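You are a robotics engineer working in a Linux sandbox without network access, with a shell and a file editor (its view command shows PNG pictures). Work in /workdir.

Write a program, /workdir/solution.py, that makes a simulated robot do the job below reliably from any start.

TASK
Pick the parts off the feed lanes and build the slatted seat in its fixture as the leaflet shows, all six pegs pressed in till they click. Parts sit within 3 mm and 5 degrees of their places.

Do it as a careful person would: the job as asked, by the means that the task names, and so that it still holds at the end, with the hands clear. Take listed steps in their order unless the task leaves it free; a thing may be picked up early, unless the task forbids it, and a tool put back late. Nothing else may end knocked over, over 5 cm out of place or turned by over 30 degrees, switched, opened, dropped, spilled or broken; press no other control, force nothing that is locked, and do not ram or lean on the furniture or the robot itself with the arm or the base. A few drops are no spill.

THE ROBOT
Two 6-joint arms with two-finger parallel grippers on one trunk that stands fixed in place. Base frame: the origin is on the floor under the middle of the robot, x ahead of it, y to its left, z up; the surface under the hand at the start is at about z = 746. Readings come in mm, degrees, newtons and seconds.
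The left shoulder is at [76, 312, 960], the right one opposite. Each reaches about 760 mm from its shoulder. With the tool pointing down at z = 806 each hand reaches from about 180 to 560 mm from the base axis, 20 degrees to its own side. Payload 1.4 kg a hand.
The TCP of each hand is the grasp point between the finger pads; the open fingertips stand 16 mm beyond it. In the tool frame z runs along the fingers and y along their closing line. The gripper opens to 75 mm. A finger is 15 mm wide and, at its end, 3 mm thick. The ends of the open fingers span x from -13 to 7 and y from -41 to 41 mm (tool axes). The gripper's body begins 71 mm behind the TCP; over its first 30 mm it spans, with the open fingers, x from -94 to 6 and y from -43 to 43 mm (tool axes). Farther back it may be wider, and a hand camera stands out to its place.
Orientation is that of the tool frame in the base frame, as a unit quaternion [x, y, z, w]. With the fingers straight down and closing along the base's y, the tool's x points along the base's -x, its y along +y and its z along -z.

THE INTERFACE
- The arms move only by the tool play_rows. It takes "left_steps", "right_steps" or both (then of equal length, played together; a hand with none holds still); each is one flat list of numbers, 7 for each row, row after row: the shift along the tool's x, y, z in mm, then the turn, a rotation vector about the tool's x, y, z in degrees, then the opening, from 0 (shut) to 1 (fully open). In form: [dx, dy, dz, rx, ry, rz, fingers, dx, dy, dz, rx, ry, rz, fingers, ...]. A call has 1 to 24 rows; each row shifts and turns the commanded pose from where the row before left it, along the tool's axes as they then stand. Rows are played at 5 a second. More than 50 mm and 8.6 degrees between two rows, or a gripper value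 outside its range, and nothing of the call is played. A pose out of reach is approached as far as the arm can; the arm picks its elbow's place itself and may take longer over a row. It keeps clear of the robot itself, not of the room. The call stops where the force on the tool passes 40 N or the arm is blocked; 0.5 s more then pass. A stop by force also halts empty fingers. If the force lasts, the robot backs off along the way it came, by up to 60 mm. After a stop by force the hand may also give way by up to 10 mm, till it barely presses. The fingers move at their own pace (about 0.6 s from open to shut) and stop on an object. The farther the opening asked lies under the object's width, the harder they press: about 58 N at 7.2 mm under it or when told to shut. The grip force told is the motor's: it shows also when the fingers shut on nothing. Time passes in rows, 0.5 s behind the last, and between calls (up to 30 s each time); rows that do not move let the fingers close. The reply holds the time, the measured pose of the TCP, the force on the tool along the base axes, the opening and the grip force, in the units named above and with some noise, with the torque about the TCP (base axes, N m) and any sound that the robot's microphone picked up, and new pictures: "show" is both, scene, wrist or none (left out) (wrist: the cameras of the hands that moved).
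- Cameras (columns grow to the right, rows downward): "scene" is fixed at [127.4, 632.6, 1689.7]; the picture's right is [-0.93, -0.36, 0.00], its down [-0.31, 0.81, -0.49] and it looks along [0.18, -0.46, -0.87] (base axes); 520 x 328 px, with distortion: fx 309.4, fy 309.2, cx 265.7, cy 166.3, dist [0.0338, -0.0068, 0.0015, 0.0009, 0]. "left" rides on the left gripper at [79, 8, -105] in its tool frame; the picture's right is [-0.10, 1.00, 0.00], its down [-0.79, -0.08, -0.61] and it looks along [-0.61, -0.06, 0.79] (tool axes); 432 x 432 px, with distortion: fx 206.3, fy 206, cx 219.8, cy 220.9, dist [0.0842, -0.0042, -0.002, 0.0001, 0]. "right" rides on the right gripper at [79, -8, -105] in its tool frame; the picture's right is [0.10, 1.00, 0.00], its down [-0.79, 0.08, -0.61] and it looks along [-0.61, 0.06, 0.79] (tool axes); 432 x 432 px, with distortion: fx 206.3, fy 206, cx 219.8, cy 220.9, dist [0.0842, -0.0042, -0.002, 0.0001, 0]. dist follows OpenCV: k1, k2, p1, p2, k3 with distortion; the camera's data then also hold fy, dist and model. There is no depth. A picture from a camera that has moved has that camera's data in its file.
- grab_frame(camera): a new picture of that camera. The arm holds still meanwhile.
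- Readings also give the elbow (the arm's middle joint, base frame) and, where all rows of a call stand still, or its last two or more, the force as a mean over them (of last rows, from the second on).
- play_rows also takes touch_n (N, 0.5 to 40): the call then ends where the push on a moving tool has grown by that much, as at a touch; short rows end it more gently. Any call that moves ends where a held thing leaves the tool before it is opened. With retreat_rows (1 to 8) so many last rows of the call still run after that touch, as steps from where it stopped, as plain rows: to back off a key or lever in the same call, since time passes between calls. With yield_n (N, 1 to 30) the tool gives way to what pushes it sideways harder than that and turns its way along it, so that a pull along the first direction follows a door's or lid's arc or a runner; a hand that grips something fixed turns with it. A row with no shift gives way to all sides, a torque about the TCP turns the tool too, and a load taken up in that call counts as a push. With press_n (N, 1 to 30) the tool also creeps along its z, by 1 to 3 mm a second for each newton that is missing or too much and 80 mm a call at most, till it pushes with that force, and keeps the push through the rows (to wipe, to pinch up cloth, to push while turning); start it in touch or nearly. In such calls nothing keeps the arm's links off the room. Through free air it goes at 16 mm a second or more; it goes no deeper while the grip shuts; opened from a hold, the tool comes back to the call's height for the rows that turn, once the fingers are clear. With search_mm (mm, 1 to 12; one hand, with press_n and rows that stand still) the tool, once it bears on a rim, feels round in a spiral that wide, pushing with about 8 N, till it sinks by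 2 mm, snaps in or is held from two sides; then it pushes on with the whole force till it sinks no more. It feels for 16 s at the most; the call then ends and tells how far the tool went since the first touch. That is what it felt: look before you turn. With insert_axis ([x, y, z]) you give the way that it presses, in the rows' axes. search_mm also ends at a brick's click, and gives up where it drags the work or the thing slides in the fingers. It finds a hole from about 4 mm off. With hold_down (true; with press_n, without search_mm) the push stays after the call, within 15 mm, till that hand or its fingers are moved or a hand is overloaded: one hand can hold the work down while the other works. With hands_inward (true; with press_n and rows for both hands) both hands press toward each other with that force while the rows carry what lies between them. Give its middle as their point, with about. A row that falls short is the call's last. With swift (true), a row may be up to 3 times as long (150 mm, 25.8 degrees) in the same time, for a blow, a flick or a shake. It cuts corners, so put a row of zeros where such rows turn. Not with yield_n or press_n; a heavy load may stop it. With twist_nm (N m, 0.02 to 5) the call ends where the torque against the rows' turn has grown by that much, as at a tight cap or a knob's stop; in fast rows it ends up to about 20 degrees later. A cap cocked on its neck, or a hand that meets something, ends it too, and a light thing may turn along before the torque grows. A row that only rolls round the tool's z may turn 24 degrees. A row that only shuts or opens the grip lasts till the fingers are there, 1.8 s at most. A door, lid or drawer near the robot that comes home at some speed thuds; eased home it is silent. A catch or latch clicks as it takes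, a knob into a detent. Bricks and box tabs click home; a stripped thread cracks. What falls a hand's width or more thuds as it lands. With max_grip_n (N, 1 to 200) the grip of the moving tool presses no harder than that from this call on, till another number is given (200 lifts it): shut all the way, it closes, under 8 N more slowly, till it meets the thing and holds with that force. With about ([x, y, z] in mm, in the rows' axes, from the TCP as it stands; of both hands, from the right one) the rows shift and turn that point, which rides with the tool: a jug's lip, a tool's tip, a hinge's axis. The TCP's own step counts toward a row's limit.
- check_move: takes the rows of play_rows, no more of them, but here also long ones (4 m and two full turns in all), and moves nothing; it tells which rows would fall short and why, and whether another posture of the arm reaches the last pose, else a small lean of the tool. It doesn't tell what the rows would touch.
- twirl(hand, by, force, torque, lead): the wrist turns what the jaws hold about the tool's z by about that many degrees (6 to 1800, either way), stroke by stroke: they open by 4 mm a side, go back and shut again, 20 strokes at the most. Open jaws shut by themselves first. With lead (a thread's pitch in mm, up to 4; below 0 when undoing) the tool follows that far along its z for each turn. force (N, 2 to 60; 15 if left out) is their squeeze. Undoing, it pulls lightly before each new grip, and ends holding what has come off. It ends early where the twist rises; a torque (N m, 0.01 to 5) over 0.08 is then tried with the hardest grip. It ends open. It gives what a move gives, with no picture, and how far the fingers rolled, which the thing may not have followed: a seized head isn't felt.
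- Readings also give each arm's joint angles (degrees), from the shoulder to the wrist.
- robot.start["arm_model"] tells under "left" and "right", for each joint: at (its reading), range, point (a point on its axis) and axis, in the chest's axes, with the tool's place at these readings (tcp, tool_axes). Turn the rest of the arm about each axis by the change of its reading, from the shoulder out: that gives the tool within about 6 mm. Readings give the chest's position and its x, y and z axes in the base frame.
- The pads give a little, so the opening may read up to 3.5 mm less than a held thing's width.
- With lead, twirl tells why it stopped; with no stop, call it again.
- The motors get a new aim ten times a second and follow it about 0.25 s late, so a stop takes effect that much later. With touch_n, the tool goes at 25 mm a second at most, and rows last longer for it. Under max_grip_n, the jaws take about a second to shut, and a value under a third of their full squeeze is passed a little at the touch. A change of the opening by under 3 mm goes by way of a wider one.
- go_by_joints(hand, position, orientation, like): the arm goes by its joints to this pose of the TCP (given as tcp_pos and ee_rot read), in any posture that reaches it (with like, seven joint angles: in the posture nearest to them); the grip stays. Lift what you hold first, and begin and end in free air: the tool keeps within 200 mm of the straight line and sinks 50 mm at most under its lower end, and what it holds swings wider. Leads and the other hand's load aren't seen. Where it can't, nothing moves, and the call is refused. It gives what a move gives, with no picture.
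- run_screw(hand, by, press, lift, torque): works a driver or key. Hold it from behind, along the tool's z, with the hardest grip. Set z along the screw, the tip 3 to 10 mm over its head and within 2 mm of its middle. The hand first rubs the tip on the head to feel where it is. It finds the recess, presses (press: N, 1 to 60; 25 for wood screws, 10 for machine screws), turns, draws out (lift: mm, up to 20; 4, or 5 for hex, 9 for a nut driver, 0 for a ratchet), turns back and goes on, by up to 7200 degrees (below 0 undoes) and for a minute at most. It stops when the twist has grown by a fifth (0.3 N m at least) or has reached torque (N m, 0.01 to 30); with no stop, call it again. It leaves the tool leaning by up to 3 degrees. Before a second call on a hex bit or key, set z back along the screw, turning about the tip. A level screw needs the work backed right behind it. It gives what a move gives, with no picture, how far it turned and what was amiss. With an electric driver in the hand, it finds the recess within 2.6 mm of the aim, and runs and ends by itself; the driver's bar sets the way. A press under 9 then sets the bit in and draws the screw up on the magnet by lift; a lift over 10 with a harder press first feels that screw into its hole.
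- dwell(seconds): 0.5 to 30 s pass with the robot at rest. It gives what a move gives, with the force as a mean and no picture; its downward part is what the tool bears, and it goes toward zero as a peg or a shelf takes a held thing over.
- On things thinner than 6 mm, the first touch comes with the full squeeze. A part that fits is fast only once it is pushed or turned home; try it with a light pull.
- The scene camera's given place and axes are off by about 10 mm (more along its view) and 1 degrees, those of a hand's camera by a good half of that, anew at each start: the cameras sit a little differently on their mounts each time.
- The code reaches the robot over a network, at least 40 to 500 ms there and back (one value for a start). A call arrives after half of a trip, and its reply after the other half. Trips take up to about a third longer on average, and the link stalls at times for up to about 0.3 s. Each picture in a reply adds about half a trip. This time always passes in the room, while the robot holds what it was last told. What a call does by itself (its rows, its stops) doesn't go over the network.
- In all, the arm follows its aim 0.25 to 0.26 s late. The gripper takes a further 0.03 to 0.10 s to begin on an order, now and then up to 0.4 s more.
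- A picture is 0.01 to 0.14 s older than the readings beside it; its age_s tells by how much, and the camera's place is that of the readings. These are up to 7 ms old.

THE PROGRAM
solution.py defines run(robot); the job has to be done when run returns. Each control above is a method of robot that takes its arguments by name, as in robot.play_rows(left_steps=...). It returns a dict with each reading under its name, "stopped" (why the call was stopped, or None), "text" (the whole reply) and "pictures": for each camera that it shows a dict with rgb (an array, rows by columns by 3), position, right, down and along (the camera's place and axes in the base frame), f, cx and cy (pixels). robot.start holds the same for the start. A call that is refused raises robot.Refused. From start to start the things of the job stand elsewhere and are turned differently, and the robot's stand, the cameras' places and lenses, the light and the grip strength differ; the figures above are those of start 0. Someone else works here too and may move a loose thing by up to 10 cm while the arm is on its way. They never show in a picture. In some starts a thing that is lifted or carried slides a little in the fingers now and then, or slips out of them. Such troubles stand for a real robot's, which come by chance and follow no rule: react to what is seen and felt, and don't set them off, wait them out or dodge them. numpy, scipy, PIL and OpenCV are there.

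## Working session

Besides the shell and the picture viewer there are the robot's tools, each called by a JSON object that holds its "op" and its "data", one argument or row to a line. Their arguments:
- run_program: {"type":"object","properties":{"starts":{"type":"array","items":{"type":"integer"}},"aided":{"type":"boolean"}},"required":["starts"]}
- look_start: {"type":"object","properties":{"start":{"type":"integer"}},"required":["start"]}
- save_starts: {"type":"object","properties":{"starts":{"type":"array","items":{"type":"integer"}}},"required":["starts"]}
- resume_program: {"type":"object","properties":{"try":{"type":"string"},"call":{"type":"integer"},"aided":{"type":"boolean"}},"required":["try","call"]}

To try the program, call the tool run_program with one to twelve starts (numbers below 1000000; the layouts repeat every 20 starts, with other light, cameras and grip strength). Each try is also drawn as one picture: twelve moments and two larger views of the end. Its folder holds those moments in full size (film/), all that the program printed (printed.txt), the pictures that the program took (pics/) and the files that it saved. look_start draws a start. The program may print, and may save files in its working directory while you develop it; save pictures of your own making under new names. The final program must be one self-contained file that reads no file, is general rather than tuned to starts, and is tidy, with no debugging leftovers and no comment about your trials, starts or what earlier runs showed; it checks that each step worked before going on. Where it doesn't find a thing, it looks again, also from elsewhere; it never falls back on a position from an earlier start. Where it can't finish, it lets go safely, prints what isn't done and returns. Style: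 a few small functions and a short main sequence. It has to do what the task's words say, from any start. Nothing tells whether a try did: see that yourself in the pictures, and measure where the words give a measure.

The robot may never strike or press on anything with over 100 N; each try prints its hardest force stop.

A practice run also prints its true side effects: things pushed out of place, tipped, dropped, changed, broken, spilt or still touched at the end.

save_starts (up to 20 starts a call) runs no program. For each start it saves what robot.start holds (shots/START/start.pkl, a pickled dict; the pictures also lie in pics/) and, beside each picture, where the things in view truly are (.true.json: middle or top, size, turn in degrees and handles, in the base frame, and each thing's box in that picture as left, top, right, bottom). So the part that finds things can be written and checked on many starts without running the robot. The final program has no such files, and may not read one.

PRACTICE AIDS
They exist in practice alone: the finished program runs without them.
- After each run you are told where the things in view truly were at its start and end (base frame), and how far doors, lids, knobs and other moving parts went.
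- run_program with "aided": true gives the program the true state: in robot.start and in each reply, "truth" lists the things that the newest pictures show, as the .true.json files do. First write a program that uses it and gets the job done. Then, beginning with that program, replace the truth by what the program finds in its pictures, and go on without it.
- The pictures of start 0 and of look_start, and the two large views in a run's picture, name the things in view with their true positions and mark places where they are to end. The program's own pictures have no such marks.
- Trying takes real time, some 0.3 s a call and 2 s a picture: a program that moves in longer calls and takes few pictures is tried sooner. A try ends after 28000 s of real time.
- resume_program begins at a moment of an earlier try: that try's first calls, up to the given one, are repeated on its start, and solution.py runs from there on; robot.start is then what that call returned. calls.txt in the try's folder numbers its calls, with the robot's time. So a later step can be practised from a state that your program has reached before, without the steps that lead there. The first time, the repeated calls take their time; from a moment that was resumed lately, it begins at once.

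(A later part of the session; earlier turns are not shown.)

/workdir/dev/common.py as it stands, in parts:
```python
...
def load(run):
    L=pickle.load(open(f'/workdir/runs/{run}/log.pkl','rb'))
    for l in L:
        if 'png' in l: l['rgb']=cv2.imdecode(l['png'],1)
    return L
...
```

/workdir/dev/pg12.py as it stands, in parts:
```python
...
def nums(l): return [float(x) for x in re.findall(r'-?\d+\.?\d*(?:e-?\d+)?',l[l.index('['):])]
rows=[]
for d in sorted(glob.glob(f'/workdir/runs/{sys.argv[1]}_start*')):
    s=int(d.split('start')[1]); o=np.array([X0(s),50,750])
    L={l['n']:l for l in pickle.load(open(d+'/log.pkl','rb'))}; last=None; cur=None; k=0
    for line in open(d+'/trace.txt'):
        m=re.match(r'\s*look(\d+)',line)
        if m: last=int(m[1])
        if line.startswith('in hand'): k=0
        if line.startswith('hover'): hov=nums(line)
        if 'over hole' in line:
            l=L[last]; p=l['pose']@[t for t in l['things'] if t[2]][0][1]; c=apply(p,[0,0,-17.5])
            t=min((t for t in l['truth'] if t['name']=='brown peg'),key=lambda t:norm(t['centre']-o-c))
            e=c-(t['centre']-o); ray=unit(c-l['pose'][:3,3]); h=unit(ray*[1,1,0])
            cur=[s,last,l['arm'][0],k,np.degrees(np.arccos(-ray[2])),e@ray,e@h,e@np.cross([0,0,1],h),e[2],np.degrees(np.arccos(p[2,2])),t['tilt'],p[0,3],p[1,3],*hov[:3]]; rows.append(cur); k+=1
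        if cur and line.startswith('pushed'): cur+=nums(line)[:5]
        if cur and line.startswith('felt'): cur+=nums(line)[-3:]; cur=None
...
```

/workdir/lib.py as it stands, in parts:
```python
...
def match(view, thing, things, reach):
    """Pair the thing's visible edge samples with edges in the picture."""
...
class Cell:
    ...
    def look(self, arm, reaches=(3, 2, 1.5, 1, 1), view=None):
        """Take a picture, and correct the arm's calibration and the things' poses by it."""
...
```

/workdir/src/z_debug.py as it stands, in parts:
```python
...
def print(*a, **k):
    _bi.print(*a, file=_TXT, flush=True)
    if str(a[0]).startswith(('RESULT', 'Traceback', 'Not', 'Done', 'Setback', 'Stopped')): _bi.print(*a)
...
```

```bash
cd /workdir; cat src/a_geom.py; cat dev/seat.py
```

```text
"""Build the slatted seat: five slats, two side rails, two cross rails, six pegs.

Box models of the fixture and the parts are fitted to the edges in the wrist pictures. Each fit also
calibrates the arm that took the picture. Lengths are in mm, angles in degrees, poses are 4 x 4 matrices.
The world frame is that of the fixture: origin in the middle of its plate, x away from the robot, z up.
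"""
import itertools

import cv2
import numpy as np
from scipy.optimize import linear_sum_assignment
from scipy.spatial.transform import Rotation

inv, norm = np.linalg.inv, np.linalg.norm


class Failed(Exception):
    """A step that cannot be finished."""


# ---------------------------------------------------------------- poses

def pose(x=0, y=0, z=0, rx=0, ry=0, rz=0):
    matrix = np.eye(4)
    matrix[:3, :3] = cv2.Rodrigues(np.radians([rx, ry, rz]))[0]
    matrix[:3, 3] = x, y, z
    return matrix


def twist(matrix):
    """The six numbers from which pose() makes this matrix."""
    return np.r_[matrix[:3, 3], Rotation.from_matrix(matrix[:3, :3]).as_rotvec(degrees=True)]


def unit(vectors):
    return vectors / (norm(vectors, axis=-1, keepdims=True) + 1e-9)


def dot(a, b):
    return (a * b).sum(-1)


def apply(matrix, points):
    """Points moved by a pose, or by each pose of a stack."""
    shift = matrix[:3, 3] if matrix.ndim == 2 else matrix[..., None, :3, 3]
    return np.asarray(points, float) @ matrix[..., :3, :3].swapaxes(-1, -2) + shift


def adjoint(matrix):
    """Turns a small twist about the axes of this pose into one about the axes of its parent frame."""
    turn, out = matrix[:3, :3], np.zeros((6, 6))
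    out[:3, :3] = out[3:, 3:] = turn
    out[:3, 3:] = np.radians(np.cross(matrix[:3, 3], turn.T).T)
    return out


def spread(*sigma):
    return np.diag(np.square(sigma, dtype=float))


def between(start, end, share):
    step = twist(inv(start) @ end)
    return start @ pose(*step * share)


def grid(*axes):
    return np.array(list(itertools.product(*axes)), float)


def poses(twists):
    out = np.tile(np.eye(4), twists.shape[:-1] + (1, 1))
    out[..., :3, :3].flat = Rotation.from_rotvec(twists[..., 3:].reshape(-1, 3), degrees=True).as_matrix()
    out[..., :3, 3] = twists[..., :3]
    return out


def about(point, turns):
    """Turns about the world's axes, made about this point instead of the origin."""
    return pose(*point) @ turns @ pose(*-point)


def raised(at, height):
    return pose(z=height) @ at


def backed(tool, by):
    return tool @ pose(z=-by)


DOWN = pose(ry=180)


# ---------------------------------------------------------------- shapes

def box(x0, x1, y0, y1, z0, z1):
    return np.sort([[x0, y0, z0], [x1, y1, z1]], axis=0).astype(float)


def inside(boxes, points):
    return ((points[:, None] > boxes[:, 0]) & (points[:, None] < boxes[:, 1])).all(2).any(1)


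def free_sight(boxes, eye, points):
    """How far the eye sees toward each point before it meets one of the boxes."""
    ray = unit(points - eye)
    ray[abs(ray) < 1e-9] = 1e-9
    a, b = (boxes[:, 0] - eye) / ray[:, None], (boxes[:, 1] - eye) / ray[:, None]
    enter, leave = np.minimum(a, b).max(2), np.maximum(a, b).min(2)
    return np.where((enter < leave) & (leave > 0), enter, np.inf).min(1)


def hidden(boxes, eye, points):
    """Which points lie behind one of the boxes."""
    return free_sight(boxes, eye, points) < norm(points - eye, axis=1) - 0.8


def box_edges(boxes, fillet, pitch=5):
    """Samples on the outer edges of a body made of boxes: point, direction, the two faces' normals, fillet."""
    axes, out = np.eye(3), []
    for (low, high), a, i, j in itertools.product(boxes, range(3), (0, 1), (0, 1)):
        u, v = (a + 1) % 3, (a + 2) % 3
        one, two = axes[u] * (2 * i - 1), axes[v] * (2 * j - 1)
        count = max(1, round((high[a] - low[a]) / pitch))
        for k in range(count):
            point = low + (high - low) * (axes[a] * (k + 0.5) / count + axes[u] * i + axes[v] * j)
            if not inside(boxes, point + 0.1 * np.array([one - two, two - one, one + two])).any():
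                out.append((point, axes[a], one, two, fillet))
    return out


def rim_edges(x, point, one, two, count):
    """Samples on the circle that a point between two faces with these normals makes round the upright at that x."""
    turns = (apply(pose(rz=360 * k / count), [point, (0, 1, 0), one, two]) for k in range(count))
    return [(at + [x, 0, 0], *directions, 0) for at, *directions in turns]


def outline_edge(point, along, radius=0):
    """A sample that is in sight from all sides: on a plain line, or on the flank of a cylinder round it."""
    return point, along, np.zeros(3), np.zeros(3), radius


class Shape:
    def __init__(self, boxes, edges, bright=False):
        self.boxes, self.bright = np.array(boxes).reshape(-1, 2, 3), bright
        self.points, self.along, self.one, self.two, self.fillet = (np.array(column, float) for column in zip(*edges))
        self.corners = grid(*zip(self.points.min(0), self.points.max(0)))


def bar(size, notch_at, notch_width, notch_depth, holes):
    """A part along x with two notches in its top, or with a negative depth in its underside."""
    length, width, height = np.array(size) / 2
    cuts = [-length, *np.sort([s * notch_at + t * notch_width / 2 for s in (-1, 1) for t in (-1, 1)]), length]
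    thin = (-height, height - notch_depth) if notch_depth > 0 else (-height - notch_depth, height)
    boxes = np.array([box(a, b, -width, width, *(thin if k % 2 else (-height, height)))
                      for k, (a, b) in enumerate(zip(cuts, cuts[1:]))])
    rims = [rim_edges(x, (5.35, 0, z), (0, 0, face), (0, 0, face), 14) for x in holes
            for z, face in zip(thin if abs(x) == notch_at else (-height, height), (-1, 1))]
    shape = Shape(boxes, box_edges(boxes, 0.7) + sum(rims, []))
    shape.size, shape.holes = np.array(size, float), holes
    return shape


def fixture_shape():
    boxes = []
    for s in (-1, 1):
        boxes += [box(x - 7.7, x + 7.7, s * 112, s * 134, 0, 8.4) for x in (-87, -29, 29, 87)]
        boxes += [box(s * 137.4, s * 151.1, y - 20, y + 20, 0, 23.7) for y in (-90, 90)]
        boxes += [box(-136.5, 136.5, s * 140.3, s * 153, 0, 8.6)]
    return Shape(boxes, box_edges(np.array(boxes), 1.8, 4), bright=True)


def stand_shape():
    """The peg rack behind the fixture and the end walls of the feed lanes."""
    boxes = np.array([box(204, 237.2, -135.5, 135.5, -11, 27.6),
                      box(146.5, 171.2, -440, -168, -11, 70.3), box(146.5, 171.2, 168, 530, -11, 70.3)])
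    return Shape(boxes, [edge for edge in box_edges(boxes, 1, 8) if edge[0][0] > 200 or edge[0][2] > 69])


def leaflet_shape():
    """The leaflet's front page, with x up the page and z out of it, and the room behind it."""
    page = box_edges(box(0, 297, -210, 210, -0.3, 0)[None], 0, 8)
    return Shape([box(0, 297, -210, 210, -150, -0.3)], page, bright=True)


def peg_shape():
    """A peg along z, with the middle of its head at the origin. Its tip and the top of its head are chamfered."""
    profile = np.array([(r, 0, z) for r, z in ((0, -40), (3.1, -40), (4.8, -38.3), (4.8, -5), (9, -5), (9, 3.5), (7.5, 5), (0, 5))])
    faces = np.cross([0, 1, 0], unit(np.diff(profile, axis=0)))
    boxes, edges = [], sum((rim_edges(0, profile[k], *faces[k - 1:k + 1], 12 if k < 3 else 28) for k in (1, 2, 4, 5, 6)), [])
    for low, high, r in ((-38.3, -5, 4.8), (-5, 3.5, 9)):
        boxes += [box(-r * np.cos(a), r * np.cos(a), -r * np.sin(a), r * np.sin(a), low, high) for a in (0.3, 0.79, 1.27)]
        edges += [outline_edge([0, 0, z], [0, 0, way], r) for z in np.arange(low + 1.2, high - 0.8, 1.5) for way in (-1, 1)]
    return Shape(boxes, edges)


FINGER_OUTSIDE = np.array([[7, 21.3, -45.1], [7, 14.7, -29.3], [7, 7.1, -11], [7, 4.3, 4.8], [7, 2.9, 12.6]])
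FINGER_BACK = np.array([[-6.3, 0, 14.9], [-17.2, 0, 2.5], [-25.2, 0, -9.7], [-36.2, 0, -26.4]])
FINGER_TIP = np.array([[6.5, 0.2, 16.2], [6.5, 1.6, 16.2]])
FINGER_ROOT = np.array([[7, 23, -62], [7, 0, -62], [-62, 0, -62]])


def finger_line(line, opening, side):
    return (line + [0, opening / 2, 0]) * [1, side, 1]


def finger_shape(opening):
    """The outline of both fingers as the hand's camera sees it, in the tool frame."""
    edges = []
    for side, line in itertools.product((-1, 1), (FINGER_OUTSIDE, FINGER_BACK, FINGER_TIP)):
        line = finger_line(line, opening, side)
        edges += [outline_edge(a + t * (b - a), unit(b - a))
                  for a, b in zip(line, line[1:]) for t in (0.1, 0.3, 0.5, 0.7, 0.9)]
    return Shape([], edges)


FIXTURE, STAND, LEAFLET, PEG = fixture_shape(), stand_shape(), leaflet_shape(), peg_shape()
SHAPES = {"pale slat": bar((280, 42, 18), 90, 28, 5, (-90, 90)),
          "brown slat": bar((280, 42, 18), 90, 28, 5, ()),
          "side rail": bar((274, 27, 28), 116, 33, 10, (-116, 0, 116)),
          "cross rail": bar((262, 32, 19), 90, 28, -9, (-90, 90))}
TABLE = -10.0
import sys,re,glob
for d in sorted(glob.glob(f'/workdir/runs/{sys.argv[1]}_start*')):
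    if len(sys.argv)>2 and d.split('start')[1] not in sys.argv[2:]: continue
    print('##',d[-8:]); L=open(d+'/trace.txt').read().split('\n')
    cur=None
    def nums(l): return [float(x) for x in re.findall(r'-?\d+\.?\d*(?:e-?\d+)?',l[l.index('['):])]
    out=''
    for l in L:
        s=l.strip()
        if s.startswith('== checkpoint') and 'over hole' not in s:
            rt=int(s.split('rt=')[1])
            if cur: print(f'{cur[0]:11s} {rt-cur[1]:4d}s',out)
            cur=(' '.join(s.split()[3:-1]),rt); out=''
        elif s.startswith('plan'): out+=s[s.index(']')+2:s.index(']')+3]+' '
        elif s.startswith('hover') and cur[0]!='peg': out+='H '
        elif s.startswith('down'): out+=f'd{nums(s)[2]:.0f} '
        elif s.startswith('searched'): out+=f'S{nums(s)[2]:.1f} '
        elif s.startswith('bear'): out+=f'{"xy"[int(s.split()[1])]}{nums(s)[2]:.0f} '
        elif s.startswith('relaxed'): out+=f'R{nums(s)[2]:.1f} '
        elif s.startswith('placed'): out+='P'+str([round(x,1) for x in nums(s)[:3]])+' '+s[s.index('true'):] if 'true' in s else s
        elif 'JUMP' in s: out+='JUMP '
        elif s.startswith('Setback'): out+=' !!'+s[9:]
```

```bash
cd /workdir; python3 dev/seat.py 032 | grep -v "^peg" | sed 's/true.*tilt [0-9.]*//' | cut -c1-170 | grep -E "^##|pale|!!"
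```

```text
## start301
pale slat     87s l H d5 y3 y3 y3 y2 y2 y3 x2 x2 x-0 R0.2 P[0.0, 0.0, 0.0] 
pale slat     50s l H d3 y2 y-1 R0.0 P[0.0, 0.0, 0.0] 
pale slat     56s r H d-0 R0.1 P[0.0, 0.0, 0.0] 
## start307
pale slat     71s l H d6 y3 y3 y3 y-2 R-1.1 P[0.0, 0.0, 0.0] 
pale slat    166s r H d8 y8 y8 y8 y5 x5 x4 x4 x4 y4 y4 y3 y5 x4 x4 x3 x4 y4 y4 y3 y5 x4 x4 x4 x4 x4 x5 R6.0 JUMP H d8 y8 y7 y6 y5 x6 x5 x5 x5 y5 y5 y5 y-1 R0.3 P[0.0, 0.0
pale slat     78s l H d3 y2 y2 y1 y3 y2 x1 x1 x1 x0 R0.9 JUMP P[-0.4, -0.0, -1.1] 
cross rail   333s l H d18 y17 y17 y15 y9 y0 R3.7 JUMP P[4.9, -0.4, 8.2]  !!a cross rail does not lie in its place.
## start308
pale slat    153s JUMP 
pale slat     77s l H d5 y-1 R-0.1 P[0.0, 0.0, 0.0] 
pale slat    112s r H d8 y3 y2 y2 y2 x2 x1 x1 x2 x2 x2 y1 y1 y1 R2.4 JUMP P[-0.3, -0.8, 3.8]  !!a pale slat does not lie in its place.
pale slat     79s r H d8 y7 y7 y1 y-0 R0.5 P[0.0, 0.0, 0.0] 
pale slat     58s l H d3 y1 y0 R0.8 P[0.0, 0.0, 0.0] 
## start309
pale slat     66s l H d2 y-1 R-0.2 P[0.0, 0.0, 0.0] 
pale slat     22s l  !!the left hand did not get to its place.
pale slat     75s r H d8 y3 y2 y2 y1 x1 x1 x1 x1 y1 y0 R1.3 JUMP P[0.5, -1.2, 4.3]  !!a pale slat does not lie in its place.
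pale slat     68s l H d0 R0.4 P[0.0, 0.0, 0.0] 
pale slat     75s l H d4 y4 y3 y3 y1 y1 x1 x1 x1 x1 x0 R0.5 P[0.0, 0.0, 0.0] 
side rail     29s l  !!the side rail slipped out of the fingers.
setback       29s JUMP  !!a side rail is no longer where it was seen.
cross rail   470s l H d23 y46 y31 y12 y34 x8 x-26 R0.2 JUMP P[0.0, 3.4, 4.8]  !!a cross rail does not lie in its place.
## start311
pale slat     73s l H d7 y3 y3 y4 y2 y2 x2 x2 x-1 R-0.3 P[0.0, 0.0, 0.0] 
pale slat     55s r H d1 y-0 R0.4 P[0.0, 0.0, 0.0] 
pale slat     48s l H d0 R0.1 P[0.0, 0.0, 0.0] 
## start312
pale slat     76s l H d3 y1 y1 y1 y-1 R-0.4 P[0.0, 0.0, 0.0] 
pale slat     67s r H d7 y6 y6 y4 y-1 R-0.6 P[0.0, 0.0, 0.0] 
pale slat     61s l H d5 y1 y1 y0 R0.9 JUMP P[-5.7, -0.2, 4.0]  !!a pale slat does not lie in its place.
pale slat     62s l H d5 y0 R1.6 P[0.0, 0.0, 0.0] 
## start313
pale slat    115s 
pale slat     21s l JUMP  !!the pale slat slipped out of the fingers.
pale slat     79s l H d7 y-0 R1.3 P[0.0, 0.0, 0.0] 
pale slat    110s r H d8 y8 y7 y7 y3 y3 y2 x3 x3 x3 x3 x3 y3 y2 y2 y3 y3 y3 x2 x1 x1 x2 x2 x2 R2.6 JUMP P[2.6, -1.6, 4.6]  !!a pale slat does not lie in its place.
pale slat     59s l H d-0 R-0.3 P[0.0, 0.0, 0.0] 
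pale slat     58s l H d2 y0 R2.0 P[0.0, 0.0, 0.0] 
## start314
pale slat     57s l H d7 y0 R0.2 P[0.0, 0.0, 0.0] 
pale slat     49s l H d4 y1 y0 R1.0 P[0.0, 0.0, 0.0] 
pale slat     69s r H d7 y3 y2 y2 y-1 R-0.5 P[0.0, 0.0, 0.0] 
## start315
pale slat     75s l H d8 y7 y7 y6 y-0 R0.8 P[0.0, 0.0, 0.0] 
pale slat    114s r H d7 y6 y5 y4 y6 y6 y6 x2 x2 x1 x1 x2 x2 y2 y1 y1 y2 y2 y2 x0 R1.2 JUMP P[-0.3, -2.0, 3.9]  !!a pale slat does not lie in its place.
pale slat    114s l H d7 y7 y7 y7 y3 y3 x2 x2 x2 x2 x2 x2 y2 y2 y2 y2 y2 y1 x1 x1 x0 R1.6 JUMP P[0.0, -2.1, 3.7]  !!a pale slat does not lie in its place.
pale slat    186s r H d8 y7 y4 y3 y3 y3 x2 x2 x2 x2 y2 y2 y3 y2 y3 y3 x2 x2 x1 x2 y2 y2 y2 y2 y2 y3 x2 x2 x1 x2 R3.2 H d8 y7 y6 y5 y-2 R-0.1 P[0.0, 0.0, 0.0] 
pale slat     98s l H d8 y4 y4 y4 y2 y2 y2 x4 x3 x2 x2 x1 y1 y0 R2.1 P[0.0, 0.0, 0.0] 
## start316
pale slat     95s l H d4 y3 y3 y3 y1 y2 y2 x2 x0 R0.5 P[0.0, 0.0, 0.0] 
pale slat     68s l H d6 y6 y9 y2 y-1 R0.3 P[0.0, 0.0, 0.0] 
pale slat     74s r JUMP H d7 y1 y1 y-0 R1.4 P[0.0, 0.0, 0.0] 
## start317
pale slat     68s l H d0 R0.6 P[0.0, 0.0, 0.0] 
pale slat     53s l H d3 y-1 R-0.1 P[0.0, 0.0, 0.0] 
pale slat     63s r JUMP H d7 y7 y7 y3 y-1 R-0.1 P[0.0, 0.0, 0.0] 
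## start319
pale slat     92s l H d8 y25 y1 x16 x-5 R4.4 JUMP P[-0.0, -8.6, 4.8]  !!a pale slat does not lie in its place.
pale slat     75s l H d7 y4 y4 y5 y2 y2 y2 x1 x1 x0 R1.4 P[0.0, 0.0, 0.0] 
pale slat    142s l H d6 y4 y4 y4 y5 x5 x5 x5 x6 y5 y5 y1 y2 y3 x2 x2 x2 x1 x1 y1 y1 y1 y2 y2 y3 x2 x2 x2 R3.6 JUMP H d3 y0 R1.3 P[0.0, 0.0, 0.0] 
pale slat     49s r H d-0 R0.1 P[0.0, 0.0, 0.0] 
```

```bash
cd /workdir; for s in 308 313 319; do echo "## $s"; grep -n "does not lie" runs/032_start$s/trace.txt | head -1; n=$(grep -n "does not lie" runs/032_start$s/trace.txt | head -1 | cut -d: -f1); head -$n runs/032_start$s/trace.txt | grep -E "^(plan|in hand|hover|down|  bear|relaxed|seen|placed|doubt)" | tail -16 | cut -c1-220; done
```

```text
## 308
150:Setback: a pale slat does not lie in its place.
  bear 1 -8.25 [-0.06 -0.1   2.23  1.01 -0.38 -0.62] [-3.5 -0.6  2.9]
  bear 1 -15.25 [ 0.02 -0.29  1.73  2.29  0.08 -0.7 ] [-6.9 -1.7  4.6]
  bear 1 -22.25 [ 0.14 -0.61  1.66  3.54 -0.1  -0.65] [-6.6 -1.5  5.1]
  bear 0 -8.5 [-0.55  0.62  1.78  0.24 -1.7  -0.21] [-0.1  2.3  4.6]
  bear 0 -15.5 [-1.29  0.28  1.49 -0.26 -2.48 -0.08] [-0.8  3.2  4.6]
  bear 0 -22.5 [-1.97  0.18  1.34 -0.54 -3.5   0.07] [-1.   5.4  5.4]
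  bear 0 8.75 [ 1.08  2.57  1.5   1.36  0.59 -0.36] [-3.  -3.8  4.6]
  bear 0 15.75 [ 1.71  2.88  1.67  1.33  2.27 -0.41] [-2.6 -5.8  5.5]
  bear 0 22.75 [ 2.1   3.11  1.57  1.62  3.6  -0.66] [-3.4 -6.6  3.7]
  bear 1 -9.0 [-0.47  0.35  1.43  0.96  0.67 -0.53] [-2.   2.6  6.6]
  bear 1 -16.0 [-0.34  0.03  1.27  2.29  0.41 -0.48] [-4.7 -2.5  5. ]
  bear 1 -23.0 [-0.36 -0.47  1.05  3.7   0.39 -0.44] [-6.3 -1.8  5.6]
relaxed [ 0.07  1.2   2.35  3.94  0.3  -0.35] [ 3.   4.6 -0.1]
seen [-0.07  0.17  3.11  1.53 -1.1  -0.46] 0.8041829905008702
doubt (198, array([-0.31, -0.8 ,  3.85, -8.2 , -0.65, -0.63]), np.float64(0.87)) (197, array([-0.31, -0.8 ,  3.85, -8.2 , -0.65, -0.63]), np.float64(0.87)) (203, array([-0.29, -0.64,  4.03, -7.55, -0.71, -0.57]), np.floa
placed pale slat [-0.31 -0.84  3.81 -7.54 -0.62 -0.61] 0.6926883003067336 true [ 0.  0. 14.] yaw 89.0 tilt 7
## 313
214:Setback: a pale slat does not lie in its place.
  bear 1 -9.0 [ 0.83 -1.82  2.77  1.19 -0.1  -0.33] [-1.4  2.4  8.3]
  bear 1 -16.0 [ 0.87 -2.33  2.19  2.37 -0.22 -0.4 ] [-3.7  0.4  5.5]
  bear 1 -23.0 [ 0.73 -2.61  1.93  3.79 -0.41 -0.22] [-5.2 -2.1  6.9]
  bear 1 9.25 [ 2.19  1.33  2.9   0.22 -1.19 -0.11] [3.9 2.3 8.5]
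  bear 1 16.25 [ 2.46  1.68  2.74 -0.66 -1.57 -0.1 ] [5.2 1.8 7.1]
  bear 1 23.25 [ 2.54  2.3   2.68 -1.7  -1.94 -0.16] [ 7.3 -0.4  7.3]
  bear 0 -9.5 [ 0.57 -1.13  1.51 -0.37 -2.08 -0.47] [-2.7 -0.9  6.9]
  bear 0 -16.5 [ 0.41 -1.25  1.44 -0.32 -3.12 -0.25] [0.8 3.5 8.4]
  bear 0 -23.5 [ 0.15 -1.7   1.34 -0.29 -4.63  0.15] [1.5 5.1 6.9]
  bear 0 9.75 [ 2.23  1.02  1.81  1.06  0.39 -0.36] [ 0.  -3.8  6.7]
  bear 0 16.75 [ 2.77  0.92  1.73  1.33  1.91 -0.52] [-1.3 -4.2  6.3]
  bear 0 23.75 [ 3.38  1.39  1.85  1.38  3.51 -0.61] [-1.3 -5.8  7.2]
relaxed [ 1.74  0.48  2.64  1.38  3.67 -0.62] [ 0.  -1.5  0.4]
seen [ 2.53 -1.04  3.69  1.24  0.08 -0.65] 0.7693779127733078
doubt (272, array([ 2.64, -1.6 ,  4.57, -1.82, -1.83, -0.74]), np.float64(0.92)) (271, array([ 2.64, -1.6 ,  4.56, -1.79, -1.83, -0.74]), np.float64(0.92)) (272, array([ 2.64, -1.6 ,  4.56, -1.79, -1.82, -0.74]), np.floa
placed pale slat [ 2.64 -1.6   4.58 -1.76 -1.83 -0.74] 0.8520240997412201 true [-115.    3.   14.] yaw 89.0 tilt 2
## 319
80:Setback: a pale slat does not lie in its place.
plan [15.66 10.44 11.65] left [ -0.01 208.52  40.96  45.66   0.03   0.03] [116.   0. -90.] [ 0.  0. 38.  0. -5.] 1.0
in hand [-0.62  0.12 -0.07 -2.31  0.46  0.6 ]
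hover [-0.25 -2.21 11.79 -0.09  0.16  0.01]
down [-0.73 -2.27  8.36  0.08  0.16  0.09] [ 3.2 -1.7  2.5]
  bear 1 8.0 [ 8.02 16.85 25.45  3.97 -1.79  0.16] [-3.4  0.5 11.6]
  bear 1 -8.25 [ -7.35 -10.44   1.42  -0.96   0.69  -0.31] [ 4.7 -4.4  5. ]
  bear 0 8.5 [ 5.01  9.72 15.79  2.23 -0.69 -0.24] [-5.2  2.7 17.1]
  bear 0 -8.75 [ -8.95 -14.36  -5.04  -2.08   1.47  -0.22] [ 3.8 -4.1 11.3]
relaxed [-3.21 -4.72  4.36 -0.17  0.39 -0.31] [ 3.8 -1.6 14.2]
seen [-1.51 -3.8   3.71  0.62 -0.55 -0.4 ] 0.21922858812654897
doubt (-105, array([-0.37,  1.37,  1.05,  5.96, -0.61, -0.91]), np.float64(0.2)) (167, array([ -0.03,  -7.58,   3.07, -13.48,  -0.78,   0.15]), np.float64(0.69)) (280, array([ -0.03,  -8.61,   4.81, -13.77,   0.37,   0.9
placed pale slat [ -0.03  -8.61   4.81 -13.77   0.37   0.97] 0.829154944799421 true [107.   0.  15.] yaw -89.0 tilt 15
```

```bash
cd /workdir; sed -n 55,80p runs/032_start319/trace.txt | cut -c1-200; grep -n "y46\|bear 1" runs/032_start309/trace.txt | awk '{print}' | tail -8 | cut -c1-200; cat runs/032_start319/printed.txt | cut -c1-300 | tail
```

```text
    settled 1 [-0.18  0.17 -1.36 -0.03  0.01  0.16]
  refind pale slat [-0.32 -0.28  0.59  0.15  0.16  0.04] 0.75 0.77 
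  look26 left t=145.3 rt=248 cpu=38 c=70 innov [-1.8 -1.9 -1.   0.2  0.1  0.1] fi0.77/128 st1.00/74 si0.71/42 pa1.00/12 le0.98/99 pe0.96/105 pe0.34/75 pe0.93/96 pe0.79/90 pa*0.95/77
    settled 3 [ 0.35 -1.55  0.51  0.26  0.07  0.03]
  refind pale slat [-0.07 -0.2   1.13  0.1  -0.46 -0.08] 0.78 0.79 
  look27 left t=148.5 rt=254 cpu=39 c=74 innov [-0.2 -0.6 -0.1  0.1  0.   0. ] fi0.80/135 st1.00/64 si0.59/57 pa0.93/19 le0.98/99 pe0.96/105 pe0.73/54 pe0.93/96 pe0.80/91 pa*0.98/77
    settled 8 [-0.25  0.79 -2.18 -0.08 -0.16  0.01]
hover [-0.25 -2.21 11.79 -0.09  0.16  0.01]
down [-0.73 -2.27  8.36  0.08  0.16  0.09] [ 3.2 -1.7  2.5]
  [call 85 t=160.1] left hand out of reach, approached as far as the arm can: row 3 (row 3: the arm can't take that pose from this posture; short by 4.0 mm and 0.0 degrees)
  bear 1 8.0 [ 8.02 16.85 25.45  3.97 -1.79  0.16] [-3.4  0.5 11.6]
  bear 1 -8.25 [ -7.35 -10.44   1.42  -0.96   0.69  -0.31] [ 4.7 -4.4  5. ]
  [call 87 t=164.5] left hand out of reach, approached as far as the arm can: row 7 (row 7: the arm can't take that pose from this posture; short by 4.0 mm and 0.0 degrees)
  bear 0 8.5 [ 5.01  9.72 15.79  2.23 -0.69 -0.24] [-5.2  2.7 17.1]
  bear 0 -8.75 [ -8.95 -14.36  -5.04  -2.08   1.47  -0.22] [ 3.8 -4.1 11.3]
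relaxed [-3.21 -4.72  4.36 -0.17  0.39 -0.31] [ 3.8 -1.6 14.2]
  [call 90 t=168.7] stopped in row 1 (left hand): the force on the tool passed its limit at 40 N (the readings are from after the stop); the commanded pose is now the measured one
  look28 left t=171.3 rt=285 cpu=40 c=93 innov [ 1.3  0.9  0.1 -0.4  0.6 -0.3] fi0.32/309 st0.12/77 pa0.24/189 si0.72/25 le0.98/99 pe0.96/105 pe0.26/108 pe0.93/96 pe0.07/86
seen [-1.51 -3.8   3.71  0.62 -0.55 -0.4 ] 0.21922858812654897
  refind pale slat [ -2.28  -9.21  -0.05 -11.18   0.25  -0.27] 0.13 0.42 JUMP
  look29 left t=177.8 rt=291 cpu=41 c=96 innov [-0.4 -1.2 -1.1  0.1 -0.3  0.2] fi0.87/156 st0.99/142 pa0.55/214 si0.85/11 le0.98/99 pe0.96/105 pe0.26/108 pe0.93/96 pe0.07/86
  moved [ 0.89 -2.01  0.36  0.27 -0.14  0.14]
  look30 left t=180.5 rt=294 cpu=41 c=99 innov [ 1.8  0.8  1.1 -0.2  0.2  0.4] fi0.97/51 st0.97/143 pa0.96/125 cr0.56/27 si0.94/40 pa0.89/38 le0.98/99 pe0.96/105 pe0.26/108 pe0.93/96 pe0.07/86 pe0.81/
doubt (-105, array([-0.37,  1.37,  1.05,  5.96, -0.61, -0.91]), np.float64(0.2)) (167, array([ -0.03,  -7.58,   3.07, -13.48,  -0.78,   0.15]), np.float64(0.69)) (280, array([ -0.03,  -8.61,   4.81, -
placed pale slat [ -0.03  -8.61   4.81 -13.77   0.37   0.97] 0.829154944799421 true [107.   0.  15.] yaw -89.0 tilt 15
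Setback: a pale slat does not lie in its place.
774:  bear 1 -15.0 [ -5.6  -14.68  31.35  -0.19   0.08  -0.21] [-2.5  1.5 -1.3]
776:  bear 1 8.25 [-1.92 -4.36 12.17 -1.52  0.85 -0.1 ] [ 1.2 -1.  -2. ]
778:  bear 1 15.25 [ 7.23 20.1  34.03  4.68 -1.73  0.  ] [-1.9  0.3  2.4]
821:  bear 1 -8.0 [ 1.76 -0.01  7.99  2.27 -0.93  0.16] [ 3.4 -0.1  3.9]
822:  bear 1 -15.0 [ 1.99 -0.66  7.77  3.48 -1.08  0.04] [ 3.3 -0.7  2.5]
823:  bear 1 -22.0 [ 2.33 -3.55  6.93  4.17 -1.41 -0.  ] [6.2 0.4 1.2]
824:  bear 1 8.25 [ 1.3   0.87  5.62 -1.37 -1.45  0.04] [-4.8  3.1  3.4]
825:  bear 1 15.25 [ 1.37  2.29  5.59 -2.43 -1.46  0.2 ] [-9.3  3.1  3.5]
Setback: a pale slat does not lie in its place.
Setback: a peg is no longer where it was seen.
Done: the seat is built and all pegs are home.
```

```bash
cd /workdir; sed -n 752,792p runs/032_start309/trace.txt | cut -c1-210 | grep -v "look\|refind"; echo; grep -c "out of reach" runs/03[012]*/trace.txt | grep -v ":0"
```

```text
plan [7.37] left [  0.   408.02  36.78  44.49  -0.11  -0.08] [116.   0. -90.] [  0.   0.  38. -20.  -5.] 0.9
    settled 1 [ 0.86 -0.7  -0.11  0.22  0.28 -0.42]
    settled 2 [-1.01  0.93  0.07  0.19 -0.27  0.07]
    settled 1 [-0.15 -0.24 -0.04  0.15  0.04  0.22]
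    settled 3 [ 0.11  0.62 -0.92 -0.35 -0.12  0.18]
at grasp [-0.11 -0.63  0.92  0.35  0.12 -0.18]
opening 31.9
in hand [-0.23 -0.35 -1.61 -2.24 -0.39 -0.15]
    settled 2 [ 0.72  0.98 -0.27 -0.06  0.07 -0.3 ]
    settled 2 [ 1.43  0.65 -1.62 -0.2  -0.07 -0.27]
    settled 7 [ 1.1   0.03 -0.57 -0.08  0.09  0.  ]
hover [ 1.25 -0.02 22.83 -0.08 -0.09 -0.03]
down [ 0.6   3.41 23.11  0.98 -0.15 -0.07] [ 0.3 -0.4  2.2]
  bear 1 -8.0 [ 7.57 18.14 46.27  6.98 -2.52 -0.24] [-1.8  0.5  5.4]
  bear 1 -15.0 [ -5.6  -14.68  31.35  -0.19   0.08  -0.21] [-2.5  1.5 -1.3]
  [call 908 t=1290.5] left hand out of reach, approached as far as the arm can: row 7 (row 7: the arm can't take that pose from this posture; short by 5.0 mm and 0.0 degrees)
  bear 1 8.25 [-1.92 -4.36 12.17 -1.52  0.85 -0.1 ] [ 1.2 -1.  -2. ]
  [call 909 t=1292.2] left hand out of reach, approached as far as the arm can: row 5 (row 5: the arm can't take that pose from this posture; short by 5.0 mm and 0.0 degrees)
  bear 1 15.25 [ 7.23 20.1  34.03  4.68 -1.73  0.  ] [-1.9  0.3  2.4]
  bear 0 -8.5 [-2.64 -3.93  8.05  2.01 -1.08 -0.33] [ 9.5 -4.9 -1.6]
  bear 0 8.75 [ -4.85 -22.73 -25.7   -6.33   1.89  -0.34] [-5.2  3.7 -0.3]
relaxed [ 2.72  2.48  0.17  0.16 -0.71 -0.5 ] [ 1.2 -0.3  6. ]
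  moved [ 1.94 -8.44 -4.69  1.69  0.83 -1.01]
  moved [  5.45 -16.65  -4.43   3.45   0.82  -1.45]
  moved [ 3.92 -8.76  4.52  1.99  0.76 -0.67]
  moved [ 2.97 -5.37  2.42  1.4   0.57 -0.6 ]
seen [ 1.72  2.81  0.94 -0.4  -0.19 -0.71] 0.19755012028869282
doubt (22, array([-0.29,  4.13,  4.17,  3.91, -0.13,  0.22]), np.float64(0.44)) (22, array([-1.01,  4.56,  3.41,  4.08,  0.06,  0.28]), np.float64(0.44)) (-20, array([ 0.19, -6.13,  0.78, -5.97,  0.25,  0.58]),
placed cross rail [ 0.03  3.44  4.84  2.51 -0.04  0.28] 0.0973646093317556 true [116.   1.  35.] yaw -90.0 tilt 6

runs/030_start101/trace.txt:3
runs/030_start105/trace.txt:2
runs/030_start107/trace.txt:2
runs/030_start117/trace.txt:1
runs/030_start119/trace.txt:5
runs/031_start211/trace.txt:1
runs/032_start309/trace.txt:3
runs/032_start314/trace.txt:1
runs/032_start315/trace.txt:1
runs/032_start319/trace.txt:2
```

```bash
cd /workdir; for f in runs/03[012]*/trace.txt; do grep -B1 -A1 "out of reach" $f | sed "s|^|${f:5:12} |" | cut -c1-200; done | sed 's/approached as far as the arm can//' | head -120
```

```text
030_start101   look240 left t=1616.6 rt=2245 cpu=524 c=649 innov [-0.1  0.  -0.2 -0.   0.   0.1] fi0.72/166 st0.94/47 pa0.91/117 pa0.92/135 pa0.68/158 br0.94/82 cr0.98/47 si0.68/192 le0.98/101 pe0.86/
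030_start101   [call 650 t=1619.7] left hand out of reach, : row 1 (row 1: joint 4 at its end (1 is at the shoulder); short by 3.0 mm and 4.0 degrees) | stops so far: 1
030_start101     settled 0 [  5.58   4.77  10.34  12.67   5.68 -13.12]
030_start101   [call 651 t=1620.7] left hand out of reach, : row 1 (row 1: joint 4 at its end (1 is at the shoulder); short by 4.0 mm and 4.0 degrees) | stops so far: 1
030_start101   [call 652 t=1621.7] left hand out of reach, : row 1 (row 1: joint 4 at its end (1 is at the shoulder); short by 8.0 mm and 5.0 degrees) | stops so far: 1
030_start101     settled 0 [  1.2    4.34  24.86  11.54   5.29 -11.5 ]
030_start105   [call 288 t=459.5] stops so far: 1, the hardest at 40 N
030_start105   [call 289 t=462.4] right hand out of reach, : row 12 (row 12: joint 4 at its end (1 is at the shoulder); short by 23.0 mm and 5.0 degrees) | stops so far
030_start105   [call 290 t=464.4] stops so far: 1, the hardest at 40 N
030_start105 --
030_start105 hover [-0.08  0.42 23.49 -0.19 -0.08  0.  ]
030_start105   [call 479 t=723.1] right hand out of reach, : row 2 (row 2: the arm would meet the robot's body; short by 0.0 mm and 0.0 degrees) | the right tool went s
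030_start105 searched [ 0.21  0.1  -1.79 -0.99 -0.59 -0.03] rt=1774
030_start107 in hand [ 1.84 -0.14 -0.77 -2.16  0.58 -0.04]
030_start107   [call 572 t=878.0] left hand out of reach, : row 20 (row 20: the arm can't take that pose from this posture; short by 18.0 mm and 4.0 degrees)
030_start107     settled 3 [-1.21  0.7  -1.96 -0.49  0.04 -0.08]
030_start107 --
030_start107 retry cross rail [116.   0.]
030_start107   [call 594 t=900.6] left hand out of reach, : row 3 (row 3: the arm can't take that pose from this posture; short by 6.0 mm and 0.0 degrees)
030_start107     settled 2 [-0.43 -0.9  -0.05  0.21  0.02  0.12]
030_start117 in hand [ 0.06  0.24  1.22 -2.35  0.64  0.08]
030_start117   [call 422 t=658.9] right hand out of reach, : row 20 (row 20: the arm would meet the robot's body; short by 9.0 mm and 2.0 degrees) | stops so far: 1, th
030_start117   [call 423 t=659.9] stops so far: 1, the hardest at 40 N
030_start119   look31 left t=191.8 rt=346 cpu=42 c=113 innov [ 0.2 -0.4 -0.9  0.   0.1 -0. ] fi1.00/21 st1.00/58 le0.97/99 pe0.72/46 pe0.16/45 pa*1.00/63
030_start119   [call 117 t=196.4] left hand out of reach, : row 1 (row 1: the arm can't take that pose from this posture; short by 7.0 mm and 1.0 degrees)
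030_start119     settled 2 [-2.67  6.37 -4.46 -1.18 -0.64  0.11]
030_start119 --
030_start119 retry pale slat [116.   0.]
030_start119   [call 121 t=202.6] left hand out of reach, : row 5 (row 5: the arm can't take that pose from this posture; short by 6.0 mm and 0.0 degrees)
030_start119 Setback: a pale slat does not go into its place.
030_start119 --
030_start119   bear 1 -8.0 [ 1.78 -2.74  0.51  1.5  -0.31 -0.22] [ 5.  -3.4  1.1]
030_start119   [call 169 t=273.6] left hand out of reach, : row 5 (row 5: the arm can't take that pose from this posture; short by 5.0 mm and 0.0 degrees)
030_start119   bear 1 8.25 [13.39 24.85 26.43  5.96 -3.15  0.04] [-1.5  0.2  5.2]
030_start119 --
030_start119 relaxed [-2.08 -4.05 -1.7   2.29 -0.96 -0.32] [-4.4  0.1  5.8]
030_start119   [call 172 t=280.1] left hand out of reach, : row 1 (row 1: the arm can't take that pose from this posture; short by 0.0 mm and 5.0 degrees)
030_start119   look40 left t=282.8 rt=496 cpu=50 c=175 innov [ 1.2  1.1  0.7 -0.1 -0.   0.3] fi0.82/108 st1.00/67 pa0.89/129 le0.97/99 pe0.69/79 pe0.23/45
030_start119 --
030_start119   [call 526 t=832.8] stops so far: 1, the hardest at 40 N
030_start119   [call 527 t=838.0] left hand out of reach, : row 22 (row 22: the arm can't take that pose from this posture; short by 10.0 mm and 2.0 degrees) | stops so
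030_start119   [call 528 t=839.1] stops so far: 1, the hardest at 40 N
031_start211   look132 right t=1071.8 rt=4819 cpu=125 c=753 innov [-0.4 -1.8  0.9  0.3  0.1  0.1] fi0.55/85 pa0.65/38 pa0.94/35 br0.86/64 br1.00/8 si1.00/64 cr0.59/69 pe0.84/36 le1.00/96 pe*0.28/63
031_start211   [call 754 t=1073.6] right hand out of reach, : row 1 (row 1: the arm can't take that pose from this posture; short by 11.0 mm and 4.0 degrees)
031_start211     settled 0 [ 5.34 -5.56  5.44  0.41  4.27  2.65]
032_start309   bear 1 -15.0 [ -5.6  -14.68  31.35  -0.19   0.08  -0.21] [-2.5  1.5 -1.3]
032_start309   [call 908 t=1290.5] left hand out of reach, : row 7 (row 7: the arm can't take that pose from this posture; short by 5.0 mm and 0.0 degrees)
032_start309   bear 1 8.25 [-1.92 -4.36 12.17 -1.52  0.85 -0.1 ] [ 1.2 -1.  -2. ]
032_start309   [call 909 t=1292.2] left hand out of reach, : row 5 (row 5: the arm can't take that pose from this posture; short by 5.0 mm and 0.0 degrees)
032_start309   bear 1 15.25 [ 7.23 20.1  34.03  4.68 -1.73  0.  ] [-1.9  0.3  2.4]
032_start309 --
032_start309   refind cross rail [-0.5  -7.46 -0.31  6.03  4.25 -1.01] 0.22 0.59 JUMP
032_start309   [call 976 t=1384.0] left hand out of reach, : row 12 (row 12: the arm can't take that pose from this posture; short by 4.0 mm and 4.0 degrees)
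032_start309   look161 left t=1384.0 rt=4068 cpu=155 c=977 innov [ 0.5 -2.   1.6  0.9 -0.  -0.4] fi0.46/86 st0.94/155 pa0.55/45 pa0.38/79 br0.81/74 si0.81/94 si0.80/43 cr0.10/107 le1.00/100 pe0.82/70 
032_start314 relaxed [ 0.23 -0.23  5.33 -3.84 -0.56  0.19] [ 2.4 -0.1  0.2]
032_start314   [call 398 t=565.9] left hand out of reach, : row 2 (row 2: the arm can't take that pose from this posture; short by 7.0 mm and 0.0 degrees)
032_start314   moved [ 1.74 -2.2   2.49  0.57  0.23 -0.3 ]
032_start315   look258 left t=1731.1 rt=5220 cpu=285 c=1181 innov [-0.  -1.4 -0.8  0.5 -0.  -0.1] fi0.93/11 st0.90/21 le0.94/95
032_start315   [call 1182 t=1734.9] left hand out of reach, : row 14 (row 14: joint 4 at its end (1 is at the shoulder); short by 7.0 mm and 3.0 degrees)
032_start315   look259 left t=1734.9 rt=5225 cpu=286 c=1183 innov [ 4.5 -2.7 -1.3  0.1  0.1 -0.1] fi0.98/78 st1.00/88 pa0.97/36 pa0.75/82 br0.53/81 si0.77/74 si0.67/41 cr0.83/163 pe0.80/65 pe0.51/69 l
032_start319 down [-0.73 -2.27  8.36  0.08  0.16  0.09] [ 3.2 -1.7  2.5]
032_start319   [call 85 t=160.1] left hand out of reach, : row 3 (row 3: the arm can't take that pose from this posture; short by 4.0 mm and 0.0 degrees)
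032_start319   bear 1 8.0 [ 8.02 16.85 25.45  3.97 -1.79  0.16] [-3.4  0.5 11.6]
032_start319   bear 1 -8.25 [ -7.35 -10.44   1.42  -0.96   0.69  -0.31] [ 4.7 -4.4  5. ]
032_start319   [call 87 t=164.5] left hand out of reach, : row 7 (row 7: the arm can't take that pose from this posture; short by 4.0 mm and 0.0 degrees)
032_start319   bear 0 8.5 [ 5.01  9.72 15.79  2.23 -0.69 -0.24] [-5.2  2.7 17.1]
```

```bash
cd /workdir; cat dev/stray.py | head -30; cat > dev/elb.py <<'E'
from stray import *
import glob
def nums(l): return [float(x) for x in re.findall(r'-?\d+\.?\d*(?:e-?\d+)?',l[l.index('['):])]
rows=[]
for d in sorted(glob.glob('/workdir/runs/03[012]_start*')):
    s=int(d.split('start')[1])
    L={l['n']:l for l in pickle.load(open(d+'/log.pkl','rb'))}; last=None; cur=None; kind=None; plan=''
    for line in open(d+'/trace.txt'):
        m=re.match(r'\s*look(\d+)',line)
        if m: last=int(m[1])
        t=line.strip()
        if t.startswith('== checkpoint') and 'over hole' not in t: kind=' '.join(t.split()[3:-1])
        if t.startswith('plan'): plan=t[t.index(']')+2:]; cost=min(nums(t[:t.index(']')+1]))
        if t.startswith('hover') and kind!='peg':
            cur=dict(s=s,kind=kind,j=L[last]['joints'],plan=re.sub(r' +',' ',plan[plan.index(']')+1:]),arm=plan[0],cost=cost,mx=0,oor=0,n=0); rows.append(cur)
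        if cur and t.startswith('bear'): cur['mx']=max(cur['mx'],abs(np.array(nums(t)[:2])).max()); cur['n']+=1
        if cur and 'out of reach' in t: cur['oor']+=1
        if t.startswith(('relaxed','Setback')): cur=None
rows.sort(key=lambda r:r['j'][2])
for r in rows[:45]: print(r['s'],r['kind'],r['arm'],r['j'].round(0),'max %.0f oor %d n %d cost %.1f'%(r['mx'],r['oor'],r['n'],r['cost']),r['plan'])
E
cd dev; python3 elb.py | cut -c1-200
```

```text
from common import *
import time,re
SH={**SHAPES,'fixture':FIXTURE,'peg':PEG,'stand':STAND,'leaflet':LEAFLET}
X0=lambda s:430 if s%20 in (7,9,11,12,14,15,19) else 380 if s%20 in(1,13) else 330
def desc(p): return f"c={p[:3,3].round(1)} yaw={np.degrees(np.arctan2(p[1,0],p[0,0]))%180:.1f} pitch={np.degrees(np.arcsin(p[2,0])):.1f} tilt={np.degrees(np.arccos(p[2,2])):.0f}"
def case(s,n0,kind):
    L={l['n']:l for l in load(f'028_start{s}')}
    things=[Thing(k,SH[k],p,RIGID) for k,p,h,_ in L[n0-1]['things'] if not h]
    views=[mkview(L[n]) for n in range(n0,n0+10)]
    return L,things,views
if __name__=='__main__':
  for s,n0,kind in ((56,35,'pale slat'),(47,87,'cross rail'),(59,49,'pale slat')):
    L,things,views=case(s,n0,kind)
    if s==59: views.append(mkview(L[47]))if 0 else 0
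    for seed in range(2):
      t=time.time(); p=spot_stray(kind,views,things,np.random.default_rng(seed)); print(s,desc(p.pose),merit(p),time.time()-t)
107 brown slat r [ 38.  73.  28.  70.  82. -56.] max 0 oor 0 n 0 cost 8.9  [58. 0. 90.] [ 0. 0. 38. -10. 0.] 0.6
107 cross rail l [ 22.  71.  29.  74.  71. -67.] max 4 oor 0 n 1 cost 4.6  [116. 0. -90.] [ 0. 0. 38. -20. -5.] 0.9
119 pale slat l [ 29.  73.  29.  71.  92. -60.] max 0 oor 0 n 0 cost 6.1  [116. 0. -90.] [ 0. 0. 38. 0. -5.] 1.0
119 pale slat l [ 29.  73.  29.  72.  92. -60.] max 25 oor 1 n 3 cost 7.2  [116. 0. -90.] [ 0. 0. 38. 0. -5.] 1.0
207 cross rail l [ 21.  69.  34.  71.  71. -67.] max 6 oor 0 n 12 cost 6.4  [116. 0. -90.] [ 0. 0. 38. -20. -5.] 0.9
107 cross rail l [ 21.  67.  37.  69.  71. -66.] max 11 oor 0 n 5 cost 4.6  [116. 0. -90.] [ 0. 0. 38. -20. -5.] 0.9
119 pale slat l [ 30.  69.  37.  66.  92. -60.] max 0 oor 0 n 0 cost 6.1  [116. 0. -90.] [ 0. 0. 38. 0. -5.] 1.0
314 cross rail l [ 21.  66.  38.  68.  70. -69.] max 7 oor 0 n 5 cost 5.8  [116. 0. -90.] [ 0. 0. 38. -20. -5.] 0.9
307 cross rail l [ 22.  67.  38.  68.  71. -67.] max 4 oor 0 n 5 cost 6.3  [116. 0. -90.] [ 0. 0. 38. -20. -5.] 0.9
119 pale slat l [ 29.  68.  39.  65.  92. -60.] max 7 oor 0 n 1 cost 6.1  [116. 0. -90.] [ 0. 0. 38. 0. -5.] 1.0
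117 cross rail r [ 43.  66.  39.  72.  92. -46.] max 4 oor 0 n 4 cost 1.9  [116. 0. -90.] [ 0. 180. 38. 0. 5.] 1.0
309 cross rail l [ 21.  66.  39.  67.  72. -66.] max 23 oor 2 n 6 cost 7.4  [116. 0. -90.] [ 0. 0. 38. -20. -5.] 0.9
309 pale slat l [ 19.  68.  39.  73.  90. 109.] max 0 oor 0 n 0 cost 12.2  [116. 0. -90.] [ 0. 180. -38. 0. 5.] 0.9
319 pale slat l [ 29.  68.  40.  64.  91. -60.] max 17 oor 2 n 4 cost 10.4  [116. 0. -90.] [ 0. 0. 38. 0. -5.] 1.0
311 brown slat r [ 39.  67.  40.  62.  85. -51.] max 3 oor 0 n 4 cost 12.2  [58. 0. 90.] [ 0. 0. 38. -10. 5.] 0.9
112 cross rail l [ 26.  65.  40.  66.  82. -64.] max 0 oor 0 n 0 cost 3.2  [116. 0. -90.] [ 0. 0. 38. -10. -5.] 0.9
112 brown slat l [ 35.  68.  41.  71.  90. -56.] max 5 oor 0 n 7 cost 5.6  [58. 0. 90.] [ 0. 180. 0. 0. 0.] 0.6
209 cross rail l [ 21.  65.  42.  65.  71. -67.] max 7 oor 0 n 1 cost 7.2  [116. 0. -90.] [ 0. 0. 38. -20. -5.] 0.9
214 cross rail l [ 21.  63.  43.  64.  70. -69.] max 6 oor 0 n 9 cost 6.0  [116. 0. -90.] [ 0. 0. 38. -20. -5.] 0.9
211 brown slat r [ 39.  65.  43.  60.  85. -51.] max 1 oor 0 n 1 cost 12.2  [58. 0. 90.] [ 0. 0. 38. -10. 5.] 0.9
309 cross rail l [ 17.  65.  44.  63.  57. -69.] max 4 oor 0 n 9 cost 7.0  [116. 0. -90.] [ 0. 0. 38. -35. -5.] 1.0
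312 pale slat l [ 19.  66.  44.  69.  90. 109.] max 1 oor 0 n 1 cost 11.5  [116. 0. 90.] [ 0. 0. -38. 0. 0.] 1.8
214 pale slat l [ 19.  65.  45.  70.  89. 107.] max 5 oor 0 n 8 cost 16.4  [116. 0. 90.] [ 0. 0. -38. 0. 10.] 3.7
101 brown slat r [ 44.  65.  45.  68.  90. -42.] max 1 oor 0 n 1 cost 4.0  [58. 0. 90.] [ 0. 0. 38. 0. 0.] 0.6
312 cross rail l [ 22.  63.  45.  62.  72. -66.] max 3 oor 0 n 6 cost 5.2  [116. 0. -90.] [ 0. 0. 38. -20. -5.] 0.9
215 brown slat r [ 38.  64.  45.  59.  82. -48.] max 3 oor 0 n 3 cost 11.5  [58. 0. 90.] [ 0. 0. 38. -10. 5.] 0.9
209 cross rail l [ 16.  64.  46.  62.  57. -69.] max 4 oor 0 n 5 cost 7.4  [116. 0. -90.] [ 0. 0. 38. -35. -5.] 1.4
209 pale slat l [ 19.  66.  46.  68.  89. 108.] max 1 oor 0 n 1 cost 18.3  [116. 0. 90.] [ 0. 0. -38. 0. 10.] 4.5
119 brown slat l [ 35.  65.  46.  66.  90. -54.] max 3 oor 0 n 4 cost 6.6  [58. 0. 90.] [ 0. 180. 0. 0. 0.] 0.6
112 pale slat l [ 29.  65.  46.  60.  93. -61.] max 1 oor 0 n 1 cost 9.5  [116. 0. 90.] [ 0. 180. 38. 0. -10.] 1.5
104 cross rail r [ 44.  62.  47.  66.  94. -46.] max 4 oor 0 n 14 cost 1.8  [116. 0. 90.] [ 0. 0. 38. 0. 5.] 0.9
312 brown slat l [ 30.  65.  47.  70.  88. -59.] max 3 oor 0 n 4 cost 19.5  [ 58. 0. -90.] [ 0. 0. 38. 0. 5.] 11.3
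307 brown slat l [ 27.  63.  48.  71.  78. -63.] max 3 oor 0 n 6 cost 18.8  [ 58. 0. -90.] [ 0. 0. 38. -10. 5.] 7.7
212 brown slat l [ 31.  64.  48.  70.  88. -60.] max 0 oor 0 n 0 cost 15.9  [ 58. 0. -90.] [ 0. 0. 38. 0. 5.] 7.9
212 cross rail l [ 22.  60.  49.  60.  72. -67.] max 2 oor 0 n 1 cost 5.0  [116. 0. -90.] [ 0. 0. 38. -20. -5.] 0.9
311 cross rail l [ 23.  60.  49.  59.  74. -65.] max 2 oor 0 n 4 cost 5.2  [116. 0. -90.] [ 0. 0. 38. -20. -5.] 0.9
119 cross rail l [ 26.  59.  50.  58.  83. -63.] max 0 oor 0 n 0 cost 3.1  [116. 0. -90.] [ 0. 0. 38. -10. -5.] 0.9
211 cross rail l [ 23.  60.  50.  58.  73. -65.] max 2 oor 0 n 4 cost 5.1  [116. 0. -90.] [ 0. 0. 38. -20. -5.] 0.9
103 pale slat r [ 43.  63.  51.  63.  92. -47.] max 2 oor 0 n 3 cost 12.7  [116. 0. 90.] [ 0. 0. 38. 0. 10.] 4.7
319 brown slat l [ 31.  62.  51.  67.  88. -58.] max 5 oor 0 n 7 cost 17.9  [ 58. 0. -90.] [ 0. 0. 38. 0. 5.] 10.9
219 cross rail l [ 25.  59.  51.  57.  80. -64.] max 7 oor 0 n 7 cost 4.6  [116. 0. -90.] [ 0. 0. 38. -10. -5.] 0.9
315 cross rail l [ 22.  59.  52.  57.  71. -65.] max 1 oor 0 n 2 cost 5.0  [116. 0. -90.] [ 0. 0. 38. -20. -5.] 0.9
105 pale slat r [ 43.  61.  52.  61.  90. -51.] max 0 oor 0 n 0 cost 13.8  [116. 0. 90.] [ 0. 0. 38. 0. 10.] 5.8
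104 pale slat r [ 45.  61.  52.  60.  95. -46.] max 0 oor 0 n 0 cost 14.6  [116. 0. 90.] [ 0. 0. 38. 0. 10.] 6.6
215 cross rail l [ 21.  58.  52.  58.  67. -66.] max 1 oor 0 n 1 cost 4.9  [116. 0. -90.] [ 0. 0. 38. -20. -5.] 0.9
```

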